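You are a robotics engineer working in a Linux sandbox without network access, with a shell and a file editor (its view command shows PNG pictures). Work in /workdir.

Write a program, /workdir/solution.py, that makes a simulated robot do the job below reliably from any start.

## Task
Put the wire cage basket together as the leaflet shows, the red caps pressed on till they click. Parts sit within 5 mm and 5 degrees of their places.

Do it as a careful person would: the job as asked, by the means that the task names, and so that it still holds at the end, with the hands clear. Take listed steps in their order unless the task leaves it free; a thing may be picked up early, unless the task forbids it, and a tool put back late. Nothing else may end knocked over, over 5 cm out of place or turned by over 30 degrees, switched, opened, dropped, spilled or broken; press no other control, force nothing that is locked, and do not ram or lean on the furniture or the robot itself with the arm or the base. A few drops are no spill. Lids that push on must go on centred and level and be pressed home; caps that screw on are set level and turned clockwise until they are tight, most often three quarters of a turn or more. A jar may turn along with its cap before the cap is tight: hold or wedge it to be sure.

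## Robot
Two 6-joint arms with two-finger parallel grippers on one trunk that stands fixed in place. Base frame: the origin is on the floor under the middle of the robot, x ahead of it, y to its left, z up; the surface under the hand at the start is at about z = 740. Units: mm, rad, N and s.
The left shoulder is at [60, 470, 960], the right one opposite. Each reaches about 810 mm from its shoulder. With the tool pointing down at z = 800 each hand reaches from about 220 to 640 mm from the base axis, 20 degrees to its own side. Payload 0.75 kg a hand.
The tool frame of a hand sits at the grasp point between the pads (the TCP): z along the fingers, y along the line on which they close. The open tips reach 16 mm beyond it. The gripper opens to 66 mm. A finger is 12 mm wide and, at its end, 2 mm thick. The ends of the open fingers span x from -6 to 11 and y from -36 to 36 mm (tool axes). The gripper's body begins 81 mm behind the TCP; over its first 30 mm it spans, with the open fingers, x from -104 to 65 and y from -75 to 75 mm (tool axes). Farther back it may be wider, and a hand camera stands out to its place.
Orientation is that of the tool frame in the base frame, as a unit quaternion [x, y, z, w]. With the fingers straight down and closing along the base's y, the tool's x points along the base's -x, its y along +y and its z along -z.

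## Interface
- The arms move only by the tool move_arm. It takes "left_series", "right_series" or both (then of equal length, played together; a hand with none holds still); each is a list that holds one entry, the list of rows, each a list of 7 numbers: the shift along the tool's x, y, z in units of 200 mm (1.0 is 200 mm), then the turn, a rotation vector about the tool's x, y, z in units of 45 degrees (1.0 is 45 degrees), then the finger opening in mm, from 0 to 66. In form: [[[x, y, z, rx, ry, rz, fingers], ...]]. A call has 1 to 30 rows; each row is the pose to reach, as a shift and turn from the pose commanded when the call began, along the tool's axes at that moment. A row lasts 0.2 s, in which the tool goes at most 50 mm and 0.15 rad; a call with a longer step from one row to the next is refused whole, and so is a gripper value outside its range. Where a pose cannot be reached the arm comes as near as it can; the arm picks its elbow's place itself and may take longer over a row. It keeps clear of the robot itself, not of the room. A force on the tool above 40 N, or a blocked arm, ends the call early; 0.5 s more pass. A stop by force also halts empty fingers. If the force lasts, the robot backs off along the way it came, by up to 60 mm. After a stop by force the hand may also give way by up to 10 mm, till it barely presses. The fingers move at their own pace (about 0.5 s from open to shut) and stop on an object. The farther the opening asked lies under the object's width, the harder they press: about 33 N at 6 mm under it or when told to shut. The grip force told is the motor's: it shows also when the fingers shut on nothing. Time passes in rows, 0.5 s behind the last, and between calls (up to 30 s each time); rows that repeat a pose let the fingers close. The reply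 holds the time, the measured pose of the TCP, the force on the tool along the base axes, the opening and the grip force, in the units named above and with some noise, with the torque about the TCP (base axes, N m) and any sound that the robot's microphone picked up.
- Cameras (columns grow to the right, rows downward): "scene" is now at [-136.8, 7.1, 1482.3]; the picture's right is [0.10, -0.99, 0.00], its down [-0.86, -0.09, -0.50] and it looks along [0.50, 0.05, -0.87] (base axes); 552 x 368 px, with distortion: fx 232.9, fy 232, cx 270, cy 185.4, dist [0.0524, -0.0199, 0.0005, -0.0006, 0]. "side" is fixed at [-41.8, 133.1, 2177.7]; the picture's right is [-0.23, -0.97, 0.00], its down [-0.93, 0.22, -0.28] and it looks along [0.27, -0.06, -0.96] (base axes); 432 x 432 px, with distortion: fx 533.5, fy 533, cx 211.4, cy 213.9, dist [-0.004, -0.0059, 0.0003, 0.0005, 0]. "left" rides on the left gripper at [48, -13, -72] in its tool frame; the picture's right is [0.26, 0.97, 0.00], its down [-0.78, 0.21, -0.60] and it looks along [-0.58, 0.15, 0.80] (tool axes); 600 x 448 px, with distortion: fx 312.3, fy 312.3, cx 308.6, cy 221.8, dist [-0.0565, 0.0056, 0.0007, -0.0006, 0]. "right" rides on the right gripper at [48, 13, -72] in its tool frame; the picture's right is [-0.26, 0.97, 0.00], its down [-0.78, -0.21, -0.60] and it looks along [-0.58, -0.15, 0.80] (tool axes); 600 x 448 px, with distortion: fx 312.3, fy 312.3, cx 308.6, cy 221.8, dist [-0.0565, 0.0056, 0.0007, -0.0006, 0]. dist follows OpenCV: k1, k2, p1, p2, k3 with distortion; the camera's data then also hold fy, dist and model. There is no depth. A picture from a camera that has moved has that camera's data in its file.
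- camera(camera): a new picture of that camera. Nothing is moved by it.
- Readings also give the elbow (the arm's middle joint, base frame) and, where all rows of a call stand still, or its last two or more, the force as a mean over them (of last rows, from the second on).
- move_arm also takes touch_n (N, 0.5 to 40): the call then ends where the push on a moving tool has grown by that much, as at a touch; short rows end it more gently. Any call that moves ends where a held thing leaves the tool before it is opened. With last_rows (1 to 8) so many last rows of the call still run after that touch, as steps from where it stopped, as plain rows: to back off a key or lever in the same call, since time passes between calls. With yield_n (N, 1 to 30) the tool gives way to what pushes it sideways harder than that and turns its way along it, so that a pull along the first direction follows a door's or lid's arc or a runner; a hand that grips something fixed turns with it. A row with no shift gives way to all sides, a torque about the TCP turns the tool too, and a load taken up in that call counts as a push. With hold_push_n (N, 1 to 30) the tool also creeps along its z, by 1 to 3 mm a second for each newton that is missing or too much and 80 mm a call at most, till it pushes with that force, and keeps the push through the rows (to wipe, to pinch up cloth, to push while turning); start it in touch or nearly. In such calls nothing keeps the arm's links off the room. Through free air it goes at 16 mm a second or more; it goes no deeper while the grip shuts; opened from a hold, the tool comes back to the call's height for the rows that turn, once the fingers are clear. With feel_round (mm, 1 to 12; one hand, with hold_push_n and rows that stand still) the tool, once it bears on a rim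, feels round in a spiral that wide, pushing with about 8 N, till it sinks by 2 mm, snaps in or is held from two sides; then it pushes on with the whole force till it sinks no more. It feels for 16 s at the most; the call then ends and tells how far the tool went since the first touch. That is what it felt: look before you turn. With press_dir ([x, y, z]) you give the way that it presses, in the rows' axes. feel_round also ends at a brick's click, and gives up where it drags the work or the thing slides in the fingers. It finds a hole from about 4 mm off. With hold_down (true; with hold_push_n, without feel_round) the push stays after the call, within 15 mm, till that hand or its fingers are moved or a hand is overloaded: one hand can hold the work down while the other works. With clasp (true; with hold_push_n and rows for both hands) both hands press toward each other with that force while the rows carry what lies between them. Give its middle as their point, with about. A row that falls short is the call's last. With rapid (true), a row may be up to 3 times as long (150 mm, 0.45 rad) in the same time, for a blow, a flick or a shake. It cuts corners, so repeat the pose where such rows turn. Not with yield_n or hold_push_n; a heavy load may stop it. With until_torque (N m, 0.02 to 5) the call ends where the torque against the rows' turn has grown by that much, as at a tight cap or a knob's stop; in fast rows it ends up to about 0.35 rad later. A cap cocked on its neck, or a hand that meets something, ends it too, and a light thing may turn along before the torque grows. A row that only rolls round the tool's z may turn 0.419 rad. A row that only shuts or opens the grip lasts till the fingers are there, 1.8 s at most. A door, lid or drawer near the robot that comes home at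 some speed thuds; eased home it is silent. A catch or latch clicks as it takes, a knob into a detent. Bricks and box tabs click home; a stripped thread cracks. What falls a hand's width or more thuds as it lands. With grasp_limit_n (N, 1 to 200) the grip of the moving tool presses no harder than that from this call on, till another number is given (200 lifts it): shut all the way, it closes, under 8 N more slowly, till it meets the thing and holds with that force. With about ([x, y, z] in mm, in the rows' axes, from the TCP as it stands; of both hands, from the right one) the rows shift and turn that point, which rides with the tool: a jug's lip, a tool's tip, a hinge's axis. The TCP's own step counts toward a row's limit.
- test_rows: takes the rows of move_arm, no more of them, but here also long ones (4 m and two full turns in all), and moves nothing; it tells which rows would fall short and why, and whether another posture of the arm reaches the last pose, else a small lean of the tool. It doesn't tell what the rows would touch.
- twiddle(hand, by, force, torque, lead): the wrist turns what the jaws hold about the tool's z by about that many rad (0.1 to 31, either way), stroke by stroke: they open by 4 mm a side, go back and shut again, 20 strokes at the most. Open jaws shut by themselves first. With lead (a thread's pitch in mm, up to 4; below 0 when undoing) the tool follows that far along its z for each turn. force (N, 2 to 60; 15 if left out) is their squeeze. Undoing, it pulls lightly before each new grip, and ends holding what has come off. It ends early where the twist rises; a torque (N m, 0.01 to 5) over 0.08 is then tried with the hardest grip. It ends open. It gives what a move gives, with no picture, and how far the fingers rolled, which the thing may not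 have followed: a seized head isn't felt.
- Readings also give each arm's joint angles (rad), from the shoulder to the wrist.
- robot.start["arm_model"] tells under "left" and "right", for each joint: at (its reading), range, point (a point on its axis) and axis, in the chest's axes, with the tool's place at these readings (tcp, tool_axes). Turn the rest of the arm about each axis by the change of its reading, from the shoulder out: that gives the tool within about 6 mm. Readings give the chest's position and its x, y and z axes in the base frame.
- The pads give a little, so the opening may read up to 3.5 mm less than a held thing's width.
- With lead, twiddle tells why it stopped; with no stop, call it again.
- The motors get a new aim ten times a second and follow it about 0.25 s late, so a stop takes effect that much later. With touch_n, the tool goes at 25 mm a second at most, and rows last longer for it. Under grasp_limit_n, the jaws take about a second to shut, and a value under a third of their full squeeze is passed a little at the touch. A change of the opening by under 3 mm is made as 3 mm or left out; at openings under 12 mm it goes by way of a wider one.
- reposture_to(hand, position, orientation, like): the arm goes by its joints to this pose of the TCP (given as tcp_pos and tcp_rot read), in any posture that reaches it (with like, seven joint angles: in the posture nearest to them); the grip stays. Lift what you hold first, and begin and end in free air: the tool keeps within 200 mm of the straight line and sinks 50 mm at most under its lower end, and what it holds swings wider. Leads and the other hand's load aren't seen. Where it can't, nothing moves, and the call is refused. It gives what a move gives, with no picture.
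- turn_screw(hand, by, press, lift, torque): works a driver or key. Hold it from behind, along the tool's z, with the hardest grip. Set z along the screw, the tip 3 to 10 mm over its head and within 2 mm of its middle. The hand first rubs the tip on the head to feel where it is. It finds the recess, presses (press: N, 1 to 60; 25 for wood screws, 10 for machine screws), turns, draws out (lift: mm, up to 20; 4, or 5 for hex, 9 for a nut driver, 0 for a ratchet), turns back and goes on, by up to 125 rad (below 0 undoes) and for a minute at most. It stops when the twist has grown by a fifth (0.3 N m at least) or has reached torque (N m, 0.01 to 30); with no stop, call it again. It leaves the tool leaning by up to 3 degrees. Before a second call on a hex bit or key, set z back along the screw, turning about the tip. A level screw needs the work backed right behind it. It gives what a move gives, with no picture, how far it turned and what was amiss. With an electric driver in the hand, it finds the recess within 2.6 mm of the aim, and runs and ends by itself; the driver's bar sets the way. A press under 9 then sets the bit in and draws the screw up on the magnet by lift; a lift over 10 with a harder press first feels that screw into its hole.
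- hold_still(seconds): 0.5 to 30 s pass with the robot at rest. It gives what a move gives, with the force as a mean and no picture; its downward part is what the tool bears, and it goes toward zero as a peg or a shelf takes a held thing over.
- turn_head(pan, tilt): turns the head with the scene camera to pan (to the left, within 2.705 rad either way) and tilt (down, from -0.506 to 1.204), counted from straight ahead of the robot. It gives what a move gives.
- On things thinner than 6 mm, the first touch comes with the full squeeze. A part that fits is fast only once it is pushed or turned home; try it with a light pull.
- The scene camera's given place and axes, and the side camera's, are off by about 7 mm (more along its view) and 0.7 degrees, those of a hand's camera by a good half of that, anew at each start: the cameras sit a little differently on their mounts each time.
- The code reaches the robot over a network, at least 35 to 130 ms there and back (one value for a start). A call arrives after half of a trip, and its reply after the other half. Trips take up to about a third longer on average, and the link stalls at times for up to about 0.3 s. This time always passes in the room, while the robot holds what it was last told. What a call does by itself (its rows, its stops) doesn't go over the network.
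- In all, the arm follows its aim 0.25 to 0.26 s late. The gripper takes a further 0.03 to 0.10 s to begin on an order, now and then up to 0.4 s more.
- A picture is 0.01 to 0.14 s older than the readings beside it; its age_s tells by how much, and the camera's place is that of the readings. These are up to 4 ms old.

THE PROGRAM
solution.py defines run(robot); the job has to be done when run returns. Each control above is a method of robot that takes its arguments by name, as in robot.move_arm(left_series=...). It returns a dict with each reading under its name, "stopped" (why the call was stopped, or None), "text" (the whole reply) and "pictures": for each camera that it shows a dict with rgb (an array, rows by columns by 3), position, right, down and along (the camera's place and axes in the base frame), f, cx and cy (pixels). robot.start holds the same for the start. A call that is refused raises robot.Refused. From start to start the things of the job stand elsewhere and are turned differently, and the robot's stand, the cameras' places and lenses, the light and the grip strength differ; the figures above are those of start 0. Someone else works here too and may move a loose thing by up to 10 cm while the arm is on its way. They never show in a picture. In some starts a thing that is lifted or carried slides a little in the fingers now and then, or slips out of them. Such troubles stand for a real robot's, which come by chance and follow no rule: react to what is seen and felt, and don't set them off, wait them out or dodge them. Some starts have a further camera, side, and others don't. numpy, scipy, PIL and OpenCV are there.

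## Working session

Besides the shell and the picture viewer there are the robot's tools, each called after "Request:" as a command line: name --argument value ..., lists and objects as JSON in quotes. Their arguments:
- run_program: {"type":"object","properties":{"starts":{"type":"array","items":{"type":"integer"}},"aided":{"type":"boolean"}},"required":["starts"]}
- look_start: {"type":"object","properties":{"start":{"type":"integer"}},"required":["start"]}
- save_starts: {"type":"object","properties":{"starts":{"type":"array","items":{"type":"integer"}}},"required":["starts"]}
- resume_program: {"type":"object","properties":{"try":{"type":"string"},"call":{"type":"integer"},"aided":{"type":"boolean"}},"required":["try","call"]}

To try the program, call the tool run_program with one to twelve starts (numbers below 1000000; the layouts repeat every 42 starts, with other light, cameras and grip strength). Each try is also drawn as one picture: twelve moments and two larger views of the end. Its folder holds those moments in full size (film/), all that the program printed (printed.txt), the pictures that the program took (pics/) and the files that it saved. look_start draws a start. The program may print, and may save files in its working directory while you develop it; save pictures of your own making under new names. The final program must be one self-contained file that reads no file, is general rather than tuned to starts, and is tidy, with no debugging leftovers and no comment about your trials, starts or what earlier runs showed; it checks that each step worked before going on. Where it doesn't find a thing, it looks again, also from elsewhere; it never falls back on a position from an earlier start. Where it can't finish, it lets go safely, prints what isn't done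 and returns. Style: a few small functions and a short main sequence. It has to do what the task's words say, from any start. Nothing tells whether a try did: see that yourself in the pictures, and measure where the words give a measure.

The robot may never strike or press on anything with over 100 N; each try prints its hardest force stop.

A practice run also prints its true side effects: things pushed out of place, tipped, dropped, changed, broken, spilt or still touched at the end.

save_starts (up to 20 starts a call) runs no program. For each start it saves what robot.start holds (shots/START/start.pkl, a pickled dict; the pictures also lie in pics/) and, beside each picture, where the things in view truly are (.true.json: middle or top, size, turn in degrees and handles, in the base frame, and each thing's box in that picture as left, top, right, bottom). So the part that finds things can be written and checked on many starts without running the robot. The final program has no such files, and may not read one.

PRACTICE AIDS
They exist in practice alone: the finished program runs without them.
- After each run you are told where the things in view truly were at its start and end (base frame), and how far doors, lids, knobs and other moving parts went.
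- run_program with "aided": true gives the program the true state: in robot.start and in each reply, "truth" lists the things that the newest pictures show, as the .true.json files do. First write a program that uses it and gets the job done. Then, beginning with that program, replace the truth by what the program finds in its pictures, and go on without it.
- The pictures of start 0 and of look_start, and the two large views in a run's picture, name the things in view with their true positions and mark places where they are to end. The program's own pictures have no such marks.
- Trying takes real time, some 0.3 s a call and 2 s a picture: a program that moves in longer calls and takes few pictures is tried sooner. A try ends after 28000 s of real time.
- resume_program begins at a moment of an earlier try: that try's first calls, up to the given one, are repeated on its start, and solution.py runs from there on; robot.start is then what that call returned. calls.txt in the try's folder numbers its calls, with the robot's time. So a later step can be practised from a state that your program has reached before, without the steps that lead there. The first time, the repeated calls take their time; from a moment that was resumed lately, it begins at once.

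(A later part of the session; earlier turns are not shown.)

Request:
run_program --starts '[250,251,252,265,266,273,282,288,300,311,323,333]'

```text
start 250: the program ran to its end; ended at 1134 s after 559 calls; force stops 0; side effects: none; picture: runs/040_start250/film.png
truly, at the start (base frame, mm): basket deck middle [452.0, 76.0, 774.0], turned -88.0 degrees; corner post middle [522.0, -167.0, 825.0], turned -88.0 degrees; corner post middle [525.0, -239.0, 825.0], turned -88.0 degrees; corner post middle [442.0, -170.0, 825.0], turned -88.0 degrees; corner post middle [445.0, -242.0, 825.0], turned -88.0 degrees; long wire panel middle [547.0, 407.0, 813.0], turned -85.0 degrees; long wire panel middle [483.0, 401.0, 813.0], turned -85.0 degrees; short wire panel middle [418.0, 395.0, 813.0], turned -85.0 degrees; short wire panel middle [353.0, 389.0, 813.0], turned -85.0 degrees; low wire divider middle [288.0, 383.0, 800.0], turned -85.0 degrees; post cap middle [278.0, -33.0, 749.0], turned 62.0 degrees; post cap middle [376.0, -188.0, 749.0], turned 9.0 degrees; post cap middle [281.0, -111.0, 749.0], turned 132.0 degrees; post cap middle [447.0, -311.0, 749.0], turned -74.0 degrees; post stand middle [483.0, -204.0, 755.0], turned -88.0 degrees; panel rack middle [417.0, 395.0, 765.0], turned -85.0 degrees
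truly, at the end (base frame, mm): basket deck middle [452.0, 76.0, 774.0], turned -88.0 degrees; corner post middle [360.0, 202.0, 827.0], turned -88.0 degrees; corner post middle [544.0, -49.0, 827.0], turned -178.0 degrees; corner post middle [537.0, 207.0, 827.0], turned 1.0 degrees; corner post middle [368.0, -54.0, 827.0], turned -88.0 degrees; long wire panel middle [365.0, 73.0, 833.0], turned -89.0 degrees; long wire panel middle [541.0, 79.0, 833.0], turned -89.0 degrees; short wire panel middle [455.0, -52.0, 833.0], turned 2.0 degrees; short wire panel middle [448.0, 204.0, 833.0], turned 2.0 degrees; low wire divider middle [452.0, 77.0, 820.0], turned -178.0 degrees; post cap middle [537.0, 207.0, 906.0], turned 74.0 degrees; post cap middle [368.0, -54.0, 906.0], turned 106.0 degrees; post cap middle [360.0, 202.0, 906.0], turned 112.0 degrees; post cap middle [544.0, -49.0, 906.0], turned -165.0 degrees; light switch rocker middle [786.0, 400.0, 1243.0], turned to 7.0 degrees (shut -7.0, open 7.0)
truly, parts that move: light switch rocker turns from -7 (shut) to 7 (open) degrees: 7 at the start, 7 to 7 on the way, 7 at the end

start 251: the program ran to its end; ended at 1170 s after 569 calls; force stops 0; side effects: none; picture: runs/040_start251/film.png
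truly, at the start (base frame, mm): basket deck middle [430.0, 125.0, 774.0], turned -90.0 degrees; corner post middle [597.0, -153.0, 825.0], turned -94.0 degrees; corner post middle [593.0, -225.0, 825.0], turned -94.0 degrees; corner post middle [518.0, -148.0, 825.0], turned -94.0 degrees; corner post middle [513.0, -220.0, 825.0], turned -94.0 degrees; long wire panel middle [554.0, 422.0, 813.0], turned -94.0 degrees; long wire panel middle [489.0, 426.0, 813.0], turned -94.0 degrees; short wire panel middle [424.0, 430.0, 813.0], turned -94.0 degrees; short wire panel middle [360.0, 434.0, 813.0], turned -94.0 degrees; low wire divider middle [295.0, 438.0, 800.0], turned -94.0 degrees; post cap middle [274.0, 180.0, 749.0], turned 55.0 degrees; post cap middle [413.0, -105.0, 749.0], turned -153.0 degrees; post cap middle [406.0, -224.0, 749.0], turned -18.0 degrees; post cap middle [325.0, -135.0, 749.0], turned 149.0 degrees; post stand middle [555.0, -186.0, 755.0], turned -94.0 degrees; panel rack middle [424.0, 430.0, 765.0], turned -94.0 degrees
truly, at the end (base frame, mm): basket deck middle [430.0, 125.0, 774.0], turned -90.0 degrees; corner post middle [342.0, -3.0, 827.0], turned -90.0 degrees; corner post middle [518.0, -3.0, 827.0], turned 180.0 degrees; corner post middle [342.0, 253.0, 827.0], turned -180.0 degrees; corner post middle [518.0, 253.0, 827.0], turned -90.0 degrees; long wire panel middle [518.0, 126.0, 833.0], turned -90.0 degrees; long wire panel middle [342.0, 125.0, 833.0], turned -90.0 degrees; short wire panel middle [429.0, 253.0, 833.0], turned -180.0 degrees; short wire panel middle [429.0, -3.0, 833.0], turned -180.0 degrees; low wire divider middle [429.0, 126.0, 820.0], turned -180.0 degrees; post cap middle [342.0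, 253.0, 906.0], turned -83.0 degrees; post cap middle [518.0, -3.0, 906.0], turned -88.0 degrees; post cap middle [342.0, -3.0, 906.0], turned 172.0 degrees; post cap middle [518.0, 253.0, 906.0], turned 137.0 degrees; light switch rocker middle [785.0, 450.0, 1243.0], turned to 7.0 degrees (shut -7.0, open 7.0)
truly, parts that move: light switch rocker turns from -7 (shut) to 7 (open) degrees: 7 at the start, 7 to 7 on the way, 7 at the end

start 252: the program ran to its end; ended at 1195 s after 585 calls; force stops 0; side effects: none; picture: runs/040_start252/film.png
truly, at the start (base frame, mm): basket deck middle [438.0, 8.0, 774.0], turned -90.0 degrees; corner post middle [518.0, -288.0, 825.0], turned -82.0 degrees; corner post middle [527.0, -359.0, 825.0], turned -82.0 degrees; corner post middle [438.0, -298.0, 825.0], turned -82.0 degrees; corner post middle [448.0, -370.0, 825.0], turned -82.0 degrees; long wire panel middle [561.0, 325.0, 813.0], turned -90.0 degrees; long wire panel middle [496.0, 325.0, 813.0], turned -90.0 degrees; short wire panel middle [431.0, 326.0, 813.0], turned -90.0 degrees; short wire panel middle [366.0, 326.0, 813.0], turned -90.0 degrees; low wire divider middle [301.0, 326.0, 800.0], turned -90.0 degrees; post cap middle [446.0, -193.0, 749.0], turned 41.0 degrees; post cap middle [278.0, -258.0, 749.0], turned 125.0 degrees; post cap middle [277.0, -46.0, 749.0], turned -138.0 degrees; post cap middle [372.0, -446.0, 749.0], turned 6.0 degrees; panel rack middle [430.0, 326.0, 765.0], turned -90.0 degrees; leaflet middle [684.0, -63.0, 873.0], turned -88.0 degrees
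truly, at the end (base frame, mm): basket deck middle [438.0, 8.0, 774.0], turned -90.0 degrees; corner post middle [351.0, 137.0, 827.0], turned -91.0 degrees; corner post middle [527.0, 135.0, 827.0], turned -91.0 degrees; corner post middle [349.0, -119.0, 827.0], turned -90.0 degrees; corner post middle [525.0, -121.0, 827.0], turned -90.0 degrees; long wire panel middle [351.0, 9.0, 833.0], turned -91.0 degrees; long wire panel middle [526.0, 6.0, 833.0], turned -90.0 degrees; short wire panel middle [436.0, -120.0, 833.0], turned 179.0 degrees; short wire panel middle [439.0, 136.0, 833.0], turned 180.0 degrees; low wire divider middle [438.0, 9.0, 820.0], turned 179.0 degrees; post cap middle [525.0, -121.0, 906.0], turned -39.0 degrees; post cap middle [349.0, -119.0, 906.0], turned 31.0 degrees; post cap middle [351.0, 137.0, 906.0], turned -89.0 degrees; post cap middle [527.0, 135.0, 906.0], turned 106.0 degrees; light switch rocker middle [786.0, 300.0, 1243.0], turned to 7.0 degrees (shut -7.0, open 7.0)
truly, parts that move: light switch rocker turns from -7 (shut) to 7 (open) degrees: 7 at the start, 7 to 7 on the way, 7 at the end

start 265: the program ran to its end; ended at 1214 s after 584 calls; force stops 0; side effects: none; picture: runs/040_start265/film.png
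truly, at the start (base frame, mm): basket deck middle [466.0, 60.0, 774.0], turned -92.0 degrees; corner post middle [659.0, -187.0, 825.0], turned -92.0 degrees; corner post middle [656.0, -259.0, 825.0], turned -92.0 degrees; corner post middle [579.0, -184.0, 825.0], turned -92.0 degrees; corner post middle [576.0, -256.0, 825.0], turned -92.0 degrees; long wire panel middle [607.0, 381.0, 813.0], turned -91.0 degrees; long wire panel middle [542.0, 383.0, 813.0], turned -91.0 degrees; short wire panel middle [477.0, 384.0, 813.0], turned -91.0 degrees; short wire panel middle [412.0, 386.0, 813.0], turned -91.0 degrees; low wire divider middle [347.0, 387.0, 800.0], turned -91.0 degrees; post cap middle [306.0, -40.0, 749.0], turned 54.0 degrees; post cap middle [378.0, -243.0, 749.0], turned -88.0 degrees; post cap middle [335.0, -333.0, 749.0], turned -7.0 degrees; post cap middle [442.0, -146.0, 749.0], turned 168.0 degrees; post stand middle [617.0, -221.0, 755.0], turned -92.0 degrees; panel rack middle [476.0, 384.0, 765.0], turned -91.0 degrees
truly, at the end (base frame, mm): basket deck middle [466.0, 61.0, 774.0], turned -92.0 degrees; corner post middle [381.0, 191.0, 827.0], turned -1.0 degrees; corner post middle [374.0, -65.0, 827.0], turned -92.0 degrees; corner post middle [550.0, -70.0, 827.0], turned -91.0 degrees; corner post middle [557.0, 186.0, 827.0], turned -91.0 degrees; long wire panel middle [378.0, 63.0, 833.0], turned -92.0 degrees; long wire panel middle [553.0, 57.0, 833.0], turned -92.0 degrees; short wire panel middle [462.0, -67.0, 833.0], turned 178.0 degrees; short wire panel middle [470.0, 188.0, 833.0], turned 178.0 degrees; low wire divider middle [465.0, 62.0, 820.0], turned 178.0 degrees; post cap middle [381.0, 191.0, 906.0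], turned -117.0 degrees; post cap middle [557.0, 186.0, 906.0], turned -16.0 degrees; post cap middle [550.0, -70.0, 906.0], turned -154.0 degrees; post cap middle [374.0, -65.0, 906.0], turned -9.0 degrees; light switch rocker middle [836.0, 400.0, 1243.0], turned to 7.0 degrees (shut -7.0, open 7.0)
truly, parts that move: light switch rocker turns from -7 (shut) to 7 (open) degrees: 7 at the start, 7 to 7 on the way, 7 at the end

start 266: the program ran to its end; ended at 1377 s after 691 calls; force stops 0; side effects: none; picture: runs/040_start266/film.png
truly, at the start (base frame, mm): basket deck middle [589.0, 55.0, 774.0], turned -87.0 degrees; corner post middle [610.0, -202.0, 825.0], turned -85.0 degrees; corner post middle [616.0, -274.0, 825.0], turned -85.0 degrees; corner post middle [530.0, -209.0, 825.0], turned -85.0 degrees; corner post middle [536.0, -281.0, 825.0], turned -85.0 degrees; long wire panel middle [692.0, 365.0, 813.0], turned -91.0 degrees; long wire panel middle [627.0, 367.0, 813.0], turned -91.0 degrees; short wire panel middle [562.0, 368.0, 813.0], turned -91.0 degrees; short wire panel middle [497.0, 370.0, 813.0], turned -91.0 degrees; low wire divider middle [431.0, 371.0, 800.0], turned -91.0 degrees; post cap middle [691.0, -177.0, 749.0], turned 162.0 degrees; post cap middle [419.0, -319.0, 749.0], turned -25.0 degrees; post cap middle [542.0, -422.0, 749.0], turned 51.0 degrees; post cap middle [421.0, -104.0, 749.0], turned -94.0 degrees; panel rack middle [561.0, 368.0, 765.0], turned -91.0 degrees
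truly, at the end (base frame, mm): basket deck middle [589.0, 55.0, 774.0], turned -87.0 degrees; corner post middle [494.0, 178.0, 827.0], turned 93.0 degrees; corner post middle [508.0, -78.0, 827.0], turned -177.0 degrees; corner post middle [670.0, 187.0, 827.0], turned 93.0 degrees; corner post middle [683.0, -68.0, 827.0], turned -177.0 degrees; long wire panel middle [500.0, 49.0, 833.0], turned -87.0 degrees; long wire panel middle [677.0, 59.0, 833.0], turned -87.0 degrees; short wire panel middle [582.0, 183.0, 833.0], turned 3.0 degrees; short wire panel middle [594.0, -73.0, 833.0], turned -177.0 degrees; low wire divider middle [587.0, 56.0, 820.0], turned -177.0 degrees; post cap middle [508.0, -78.0, 906.0], turned -126.0 degrees; post cap middle [683.0, -68.0, 906.0], turned -91.0 degrees; post cap middle [494.0, 178.0, 906.0], turned -47.0 degrees; post cap middle [670.0, 187.0, 906.0], turned -45.0 degrees
truly, parts that move: light switch rocker turns from -7 (shut) to 7 (open) degrees: 7 at the start, 7 to 7 on the way, 7 at the end

start 273: the program ran to its end; ended at 1225 s after 578 calls; force stops 0; side effects: none; picture: runs/040_start273/film.png
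truly, at the start (base frame, mm): basket deck middle [443.0, 26.0, 774.0], turned 8.0 degrees; corner post middle [580.0, -277.0, 825.0], turned -96.0 degrees; corner post middle [573.0, -348.0, 825.0], turned -96.0 degrees; corner post middle [501.0, -268.0, 825.0], turned -96.0 degrees; corner post middle [493.0, -340.0, 825.0], turned -96.0 degrees; long wire panel middle [573.0, 314.0, 813.0], turned -90.0 degrees; long wire panel middle [508.0, 313.0, 813.0], turned -90.0 degrees; short wire panel middle [443.0, 313.0, 813.0], turned -90.0 degrees; short wire panel middle [378.0, 313.0, 813.0], turned -90.0 degrees; low wire divider middle [312.0, 312.0, 800.0], turned -90.0 degrees; post cap middle [368.0, -192.0, 749.0], turned 24.0 degrees; post cap middle [332.0, -398.0, 749.0], turned -143.0 degrees; post cap middle [498.0, -468.0, 749.0], turned -44.0 degrees; post cap middle [635.0, -449.0, 749.0], turned 129.0 degrees; panel rack middle [442.0, 313.0, 765.0], turned -90.0 degrees; post stand middle [537.0, -308.0, 755.0], turned -96.0 degrees
truly, at the end (base frame, mm): basket deck middle [443.0, 26.0, 774.0], turned 8.0 degrees; corner post middle [303.0, 94.0, 827.0], turned -83.0 degrees; corner post middle [582.0, -43.0, 827.0], turned -172.0 degrees; corner post middle [329.0, -80.0, 827.0], turned -172.0 degrees; corner post middle [557.0, 131.0, 827.0], turned 8.0 degrees; long wire panel middle [430.0, 113.0, 833.0], turned 8.0 degrees; long wire panel middle [454.0, -61.0, 833.0], turned -171.0 degrees; short wire panel middle [570.0, 44.0, 833.0], turned -82.0 degrees; short wire panel middle [316.0, 6.0, 833.0], turned -82.0 degrees; low wire divider middle [442.0, 27.0, 820.0], turned 98.0 degrees; post cap middle [557.0, 131.0, 906.0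], turned -45.0 degrees; post cap middle [329.0, -80.0, 906.0], turned -17.0 degrees; post cap middle [303.0, 94.0, 906.0], turned -77.0 degrees; post cap middle [582.0, -43.0, 906.0], turned 174.0 degrees; light switch rocker middle [835.0, 300.0, 1243.0], turned to 7.0 degrees (shut -7.0, open 7.0)
truly, parts that move: light switch rocker turns from -7 (shut) to 7 (open) degrees: 7 at the start, 7 to 7 on the way, 7 at the end

start 282: the program ran to its end; ended at 1216 s after 609 calls; force stops 0; side effects: none; picture: runs/040_start282/film.png
truly, at the start (base frame, mm): basket deck middle [534.0, 94.0, 774.0], turned -89.0 degrees; corner post middle [657.0, -181.0, 825.0], turned -83.0 degrees; corner post middle [665.0, -253.0, 825.0], turned -83.0 degrees; corner post middle [577.0, -190.0, 825.0], turned -83.0 degrees; corner post middle [585.0, -262.0, 825.0], turned -83.0 degrees; long wire panel middle [622.0, 422.0, 813.0], turned -86.0 degrees; long wire panel middle [558.0, 417.0, 813.0], turned -86.0 degrees; short wire panel middle [493.0, 412.0, 813.0], turned -86.0 degrees; short wire panel middle [428.0, 407.0, 813.0], turned -86.0 degrees; low wire divider middle [363.0, 402.0, 800.0], turned -86.0 degrees; post cap middle [408.0, -109.0, 749.0], turned 2.0 degrees; post cap middle [495.0, -310.0, 749.0], turned 70.0 degrees; post cap middle [376.0, -326.0, 749.0], turned 34.0 degrees; post cap middle [585.0, -108.0, 749.0], turned -75.0 degrees; panel rack middle [492.0, 412.0, 765.0], turned -86.0 degrees
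truly, at the end (base frame, mm): basket deck middle [534.0, 94.0, 774.0], turned -89.0 degrees; corner post middle [448.0, -35.0, 827.0], turned -89.0 degrees; corner post middle [444.0, 220.0, 827.0], turned 91.0 degrees; corner post middle [620.0, 223.0, 827.0], turned 91.0 degrees; corner post middle [624.0, -33.0, 827.0], turned -179.0 degrees; long wire panel middle [447.0, 92.0, 833.0], turned -89.0 degrees; long wire panel middle [622.0, 94.0, 833.0], turned -89.0 degrees; short wire panel middle [532.0, 222.0, 833.0], turned -179.0 degrees; short wire panel middle [536.0, -34.0, 833.0], turned 1.0 degrees; low wire divider middle [534.0, 95.0, 820.0], turned -179.0 degrees; post cap middle [620.0, 223.0, 906.0], turned 51.0 degrees; post cap middle [624.0, -33.0, 906.0], turned 38.0 degrees; post cap middle [444.0, 220.0, 906.0], turned -156.0 degrees; post cap middle [448.0, -35.0, 906.0], turned -116.0 degrees; light switch rocker middle [885.0, 400.0, 1243.0], turned to 7.0 degrees (shut -7.0, open 7.0)
truly, parts that move: light switch rocker turns from -7 (shut) to 7 (open) degrees: 7 at the start, 7 to 7 on the way, 7 at the end

start 288: the program ran to its end; ended at 1371 s after 681 calls; force stops 0; side effects: none; picture: runs/040_start288/film.png
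truly, at the start (base frame, mm): basket deck middle [567.0, -17.0, 774.0], turned -101.0 degrees; corner post middle [668.0, -239.0, 825.0], turned -75.0 degrees; corner post middle [687.0, -308.0, 825.0], turned -75.0 degrees; corner post middle [590.0, -260.0, 825.0], turned -75.0 degrees; corner post middle [610.0, -330.0, 825.0], turned -75.0 degrees; long wire panel middle [663.0, 299.0, 813.0], turned -90.0 degrees; long wire panel middle [598.0, 298.0, 813.0], turned -90.0 degrees; short wire panel middle [533.0, 298.0, 813.0], turned -90.0 degrees; short wire panel middle [468.0, 297.0, 813.0], turned -90.0 degrees; low wire divider middle [403.0, 297.0, 800.0], turned -90.0 degrees; post cap middle [706.0, -439.0, 749.0], turned 42.0 degrees; post cap middle [503.0, -344.0, 749.0], turned -156.0 degrees; post cap middle [460.0, -421.0, 749.0], turned 62.0 degrees; post cap middle [639.0, -410.0, 749.0], turned -124.0 degrees; panel rack middle [532.0, 298.0, 765.0], turned -90.0 degrees
truly, at the end (base frame, mm): basket deck middle [567.0, -17.0, 774.0], turned -101.0 degrees; corner post middle [504.0, 125.0, 827.0], turned 79.0 degrees; corner post middle [457.0, -127.0, 827.0], turned -100.0 degrees; corner post middle [678.0, 93.0, 827.0], turned -100.0 degrees; corner post middle [630.0, -159.0, 827.0], turned -100.0 degrees; long wire panel middle [480.0, -2.0, 833.0], turned -100.0 degrees; long wire panel middle [654.0, -32.0, 833.0], turned -101.0 degrees; short wire panel middle [590.0, 109.0, 833.0], turned -11.0 degrees; short wire panel middle [544.0, -143.0, 833.0], turned 169.0 degrees; low wire divider middle [567.0, -16.0, 820.0], turned -11.0 degrees; post cap middle [630.0, -159.0, 906.0], turned 75.0 degrees; post cap middle [678.0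, 93.0, 906.0], turned -66.0 degrees; post cap middle [504.0, 125.0, 906.0], turned 4.0 degrees; post cap middle [457.0, -127.0, 906.0], turned 20.0 degrees
truly, parts that move: light switch rocker turns from -7 (shut) to 7 (open) degrees: 7 at the start, 7 to 7 on the way, 7 at the end

start 300: the program ran to its end; ended at 1260 s after 601 calls; force stops 0; side effects: none; picture: runs/040_start300/film.png
truly, at the start (base frame, mm): basket deck middle [452.0, 75.0, 774.0], turned 18.0 degrees; corner post middle [586.0, -172.0, 825.0], turned -93.0 degrees; corner post middle [582.0, -244.0, 825.0], turned -93.0 degrees; corner post middle [506.0, -168.0, 825.0], turned -93.0 degrees; corner post middle [502.0, -240.0, 825.0], turned -93.0 degrees; long wire panel middle [596.0, 411.0, 813.0], turned -87.0 degrees; long wire panel middle [531.0, 407.0, 813.0], turned -87.0 degrees; short wire panel middle [466.0, 404.0, 813.0], turned -87.0 degrees; short wire panel middle [401.0, 400.0, 813.0], turned -87.0 degrees; low wire divider middle [336.0, 396.0, 800.0], turned -87.0 degrees; post cap middle [404.0, -305.0, 749.0], turned -51.0 degrees; post cap middle [660.0, -251.0, 749.0], turned 126.0 degrees; post cap middle [304.0, -347.0, 749.0], turned -146.0 degrees; post cap middle [601.0, -106.0, 749.0], turned -91.0 degrees; panel rack middle [465.0, 403.0, 765.0], turned -87.0 degrees
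truly, at the end (base frame, mm): basket deck middle [452.0, 75.0, 774.0], turned 18.0 degrees; corner post middle [303.0, 119.0, 827.0], turned -162.0 degrees; corner post middle [601.0, 31.0, 827.0], turned -162.0 degrees; corner post middle [357.0, -48.0, 827.0], turned -72.0 degrees; corner post middle [547.0, 198.0, 827.0], turned -72.0 degrees; long wire panel middle [425.0, 159.0, 833.0], turned 18.0 degrees; long wire panel middle [478.0, -9.0, 833.0], turned -162.0 degrees; short wire panel middle [574.0, 114.0, 833.0], turned -72.0 degrees; short wire panel middle [329.0, 35.0, 833.0], turned -72.0 degrees; low wire divider middle [451.0, 76.0, 820.0], turned 108.0 degrees; post cap middle [547.0, 198.0, 906.0], turned 8.0 degrees; post cap middle [601.0, 31.0, 906.0], turned -3.0 degrees; post cap middle [303.0, 119.0, 906.0], turned -139.0 degrees; post cap middle [357.0, -48.0, 906.0], turned -30.0 degrees; light switch rocker middle [835.0, 400.0, 1243.0], turned to 7.0 degrees (shut -7.0, open 7.0)
truly, parts that move: light switch rocker turns from -7 (shut) to 7 (open) degrees: 7 at the start, 7 to 7 on the way, 7 at the end

start 311: the program ran to its end; ended at 1348 s after 632 calls; force stops 0; side effects: none; picture: runs/040_start311/film.png
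truly, at the start (base frame, mm): basket deck middle [521.0, 122.0, 774.0], turned -89.0 degrees; corner post middle [688.0, -152.0, 825.0], turned -83.0 degrees; corner post middle [697.0, -224.0, 825.0], turned -83.0 degrees; corner post middle [609.0, -162.0, 825.0], turned -83.0 degrees; corner post middle [618.0, -234.0, 825.0], turned -83.0 degrees; long wire panel middle [645.0, 466.0, 813.0], turned -84.0 degrees; long wire panel middle [581.0, 459.0, 813.0], turned -84.0 degrees; short wire panel middle [516.0, 452.0, 813.0], turned -84.0 degrees; short wire panel middle [451.0, 445.0, 813.0], turned -84.0 degrees; low wire divider middle [387.0, 438.0, 800.0], turned -84.0 degrees; post cap middle [365.0, 146.0, 749.0], turned -28.0 degrees; post cap middle [406.0, -169.0, 749.0], turned 11.0 degrees; post cap middle [366.0, 49.0, 749.0], turned -146.0 degrees; post cap middle [481.0, -174.0, 749.0], turned -38.0 degrees; post stand middle [653.0, -193.0, 755.0], turned -83.0 degrees; panel rack middle [515.0, 452.0, 765.0], turned -84.0 degrees
truly, at the end (base frame, mm): basket deck middle [521.0, 122.0, 774.0], turned -89.0 degrees; corner post middle [436.0, -8.0, 827.0], turned -89.0 degrees; corner post middle [429.0, 248.0, 827.0], turned 92.0 degrees; corner post middle [612.0, -4.0, 827.0], turned -88.0 degrees; corner post middle [605.0, 252.0, 827.0], turned 91.0 degrees; long wire panel middle [609.0, 124.0, 833.0], turned -89.0 degrees; long wire panel middle [433.0, 120.0, 833.0], turned 91.0 degrees; short wire panel middle [516.0, 250.0, 833.0], turned -178.0 degrees; short wire panel middle [523.0, -6.0, 833.0], turned -178.0 degrees; low wire divider middle [520.0, 123.0, 820.0], turned -179.0 degrees; post cap middle [429.0, 248.0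, 906.0], turned 21.0 degrees; post cap middle [436.0, -8.0, 906.0], turned -121.0 degrees; post cap middle [605.0, 252.0, 906.0], turned 164.0 degrees; post cap middle [612.0, -4.0, 906.0], turned -107.0 degrees; light switch rocker middle [885.0, 450.0, 1243.0], turned to 7.0 degrees (shut -7.0, open 7.0)
truly, parts that move: light switch rocker turns from -7 (shut) to 7 (open) degrees: 7 at the start, 7 to 7 on the way, 7 at the end

start 323: the program ran to its end; ended at 1104 s after 546 calls; force stops 0; side effects: none; picture: runs/040_start323/film.png
truly, at the start (base frame, mm): basket deck middle [430.0, 125.0, 774.0], turned -90.0 degrees; corner post middle [488.0, -138.0, 825.0], turned -87.0 degrees; corner post middle [491.0, -210.0, 825.0], turned -87.0 degrees; corner post middle [408.0, -142.0, 825.0], turned -87.0 degrees; corner post middle [412.0, -214.0, 825.0], turned -87.0 degrees; long wire panel middle [546.0, 433.0, 813.0], turned -88.0 degrees; long wire panel middle [481.0, 430.0, 813.0], turned -88.0 degrees; short wire panel middle [416.0, 427.0, 813.0], turned -88.0 degrees; short wire panel middle [351.0, 424.0, 813.0], turned -88.0 degrees; low wire divider middle [286.0, 421.0, 800.0], turned -88.0 degrees; post cap middle [602.0, -237.0, 749.0], turned 154.0 degrees; post cap middle [347.0, -144.0, 749.0], turned 94.0 degrees; post cap middle [426.0, -304.0, 749.0], turned 147.0 degrees; post cap middle [270.0, -13.0, 749.0], turned -93.0 degrees; post stand middle [450.0, -176.0, 755.0], turned -87.0 degrees; leaflet middle [678.0, 53.0, 873.0], turned -89.0 degrees
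truly, at the end (base frame, mm): basket deck middle [430.0, 125.0, 774.0], turned -90.0 degrees; corner post middle [342.0, 253.0, 827.0], turned -180.0 degrees; corner post middle [518.0, -3.0, 827.0], turned -180.0 degrees; corner post middle [518.0, 253.0, 827.0], turned -1.0 degrees; corner post middle [342.0, -3.0, 827.0], turned -89.0 degrees; long wire panel middle [518.0, 125.0, 833.0], turned -90.0 degrees; long wire panel middle [341.0, 125.0, 833.0], turned -90.0 degrees; short wire panel middle [430.0, 253.0, 833.0], turned -180.0 degrees; short wire panel middle [430.0, -3.0, 833.0], turned 180.0 degrees; low wire divider middle [430.0, 124.0, 820.0], turned -180.0 degrees; post cap middle [342.0, -3.0, 906.0], turned -178.0 degrees; post cap middle [342.0, 253.0, 906.0], turned 173.0 degrees; post cap middle [518.0, -3.0, 906.0], turned 130.0 degrees; post cap middle [518.0, 253.0, 906.0], turned -10.0 degrees; light switch rocker middle [786.0, 450.0, 1243.0], turned to 7.0 degrees (shut -7.0, open 7.0)
truly, parts that move: light switch rocker turns from -7 (shut) to 7 (open) degrees: 7 at the start, 7 to 7 on the way, 7 at the end

start 333: the program ran to its end; ended at 1160 s after 575 calls; force stops 0; side effects: none; picture: runs/040_start333/film.png
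truly, at the start (base frame, mm): basket deck middle [444.0, -80.0, 774.0], turned -3.0 degrees; corner post middle [553.0, -311.0, 825.0], turned -87.0 degrees; corner post middle [557.0, -383.0, 825.0], turned -87.0 degrees; corner post middle [473.0, -316.0, 825.0], turned -87.0 degrees; corner post middle [477.0, -387.0, 825.0], turned -87.0 degrees; long wire panel middle [587.0, 226.0, 813.0], turned -87.0 degrees; long wire panel middle [522.0, 223.0, 813.0], turned -87.0 degrees; short wire panel middle [457.0, 219.0, 813.0], turned -87.0 degrees; short wire panel middle [392.0, 216.0, 813.0], turned -87.0 degrees; low wire divider middle [327.0, 213.0, 800.0], turned -87.0 degrees; post cap middle [340.0, -275.0, 749.0], turned -108.0 degrees; post cap middle [404.0, -335.0, 749.0], turned -37.0 degrees; post cap middle [667.0, -383.0, 749.0], turned 142.0 degrees; post cap middle [439.0, -462.0, 749.0], turned -10.0 degrees; panel rack middle [456.0, 219.0, 765.0], turned -87.0 degrees; post stand middle [515.0, -349.0, 755.0], turned -87.0 degrees
truly, at the end (base frame, mm): basket deck middle [444.0, -80.0, 774.0], turned -3.0 degrees; corner post middle [311.0, -161.0, 827.0], turned -2.0 degrees; corner post middle [577.0, 0.0, 827.0], turned -94.0 degrees; corner post middle [321.0, 15.0, 827.0], turned -3.0 degrees; corner post middle [567.0, -175.0, 827.0], turned -94.0 degrees; long wire panel middle [438.0, -168.0, 833.0], turned 177.0 degrees; long wire panel middle [449.0, 7.0, 833.0], turned -3.0 degrees; short wire panel middle [316.0, -73.0, 833.0], turned -93.0 degrees; short wire panel middle [572.0, -88.0, 833.0], turned 87.0 degrees; low wire divider middle [446.0, -79.0, 820.0], turned -93.0 degrees; post cap middle [311.0, -161.0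, 906.0], turned -159.0 degrees; post cap middle [321.0, 15.0, 906.0], turned -164.0 degrees; post cap middle [567.0, -175.0, 906.0], turned -172.0 degrees; post cap middle [577.0, 0.0, 906.0], turned -85.0 degrees; light switch rocker middle [836.0, 300.0, 1243.0], turned to 7.0 degrees (shut -7.0, open 7.0)
truly, parts that move: light switch rocker turns from -7 (shut) to 7 (open) degrees: 7 at the start, 7 to 7 on the way, 7 at the end
```

```bash
cd /workdir; wc -c runs/040_*/printed.txt 2>&1 | tail -13; cmp solution.py runs/040_start250/solution.py && echo same; grep -n "#" solution.py | grep -v -- "-----" | cut -c1-150; grep -n -i -E "trial|start [0-9]|earlier run" solution.py
```

```text
0 runs/040_start250/printed.txt
0 runs/040_start251/printed.txt
0 runs/040_start252/printed.txt
0 runs/040_start265/printed.txt
0 runs/040_start266/printed.txt
0 runs/040_start273/printed.txt
0 runs/040_start282/printed.txt
0 runs/040_start288/printed.txt
0 runs/040_start300/printed.txt
0 runs/040_start311/printed.txt
0 runs/040_start323/printed.txt
0 runs/040_start333/printed.txt
0 total
same
107:ANY, BLACK, DARKER, LIGHTER, RED, WIRE = range(6)   # how the inside of an outline differs from its background
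194:PAD = shift(2.5, 0, 7)   # the middle of the pads in the tool frame
258:        self.feet = np.outer(self.bulk[0, 0], (twins <= 4, 0, 0))   # its lower edge's ends; a round thing's centre
313:        lever = abs(x) * np.cos(roll * DEG) * length * height / 30000   # how hard its weight twists it between the pads
661:# A joint rests beyond its command by SAG for each mm of the hand's lever, and short of it, in the way that it last
662:# went, by FRICTION and the share DRAG of its sag.
666:STIFFNESS = np.array([190, 255, 190, 64, 51, 13]) * 1e3   # N mm a radian
980:# For each kind, patches that stand out from what is round them: colour, middle, length, width and rim.
1034:SWEEP = np.array([600, 600, 500, 240, 280, 140])   # about how far each joint moves the hand, mm a radian
1364:            if thing in unsure:   # the stand is nearly square: try it both ways round
1375:WAYS = 12   # directions of edges that are told apart
1376:FOUND = 0.14   # the score from which a pose is believed
1658:    if arm.span == PLATE:   # so thin an edge is caught only with the fingertips right down
1696:            arm.grip(OPEN)   # it has slid to the fingertips, or out: it sinks back into its holder
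1788:    if part.kind is DIVIDER and abs(seat.offset(part)[0]) > 1.5:   # its clips do not guide it lengthwise
```

View /workdir/runs/040_start282/film.png

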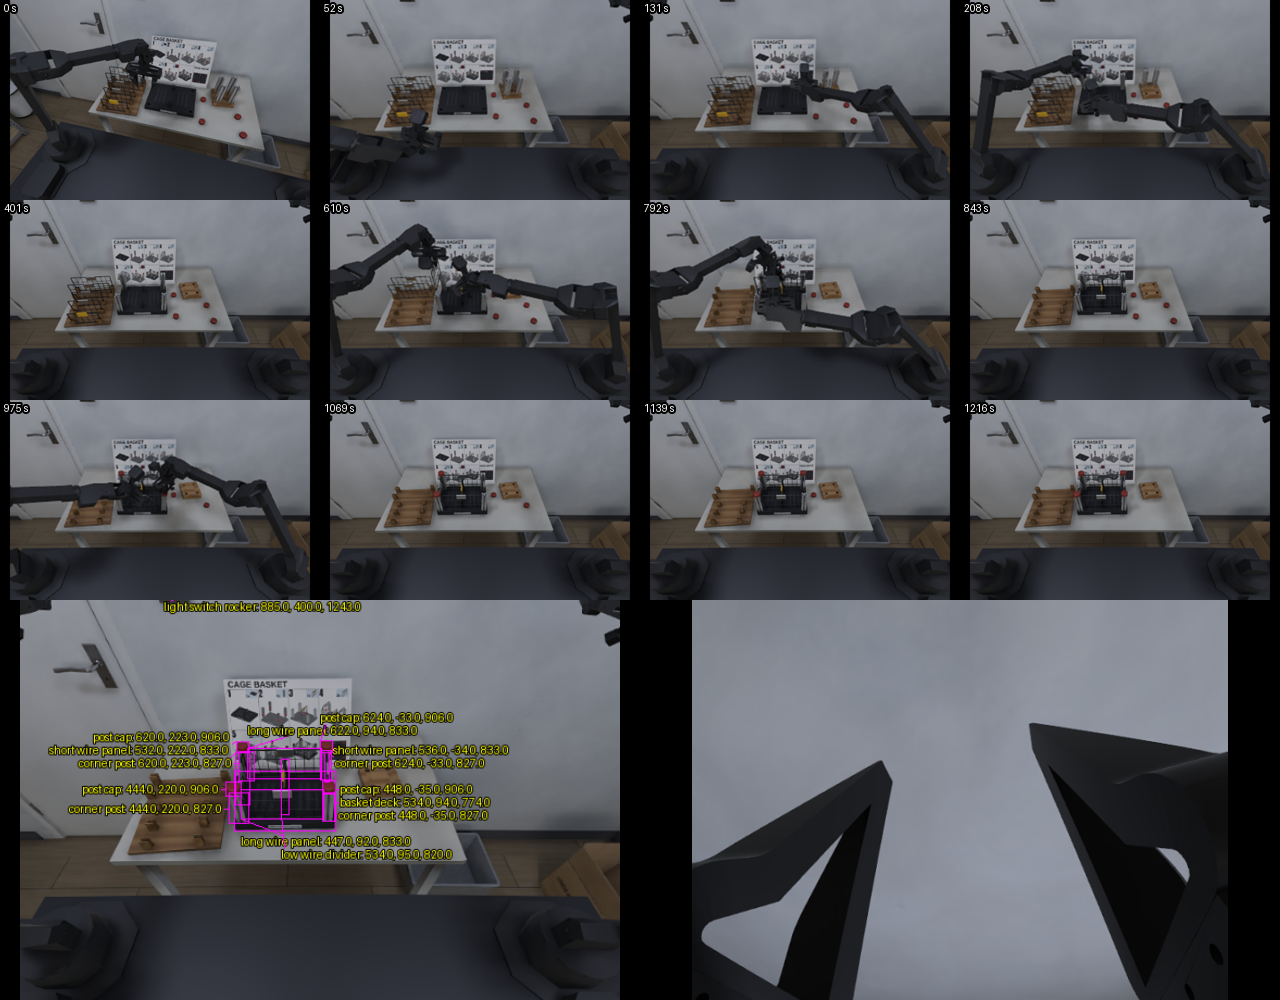

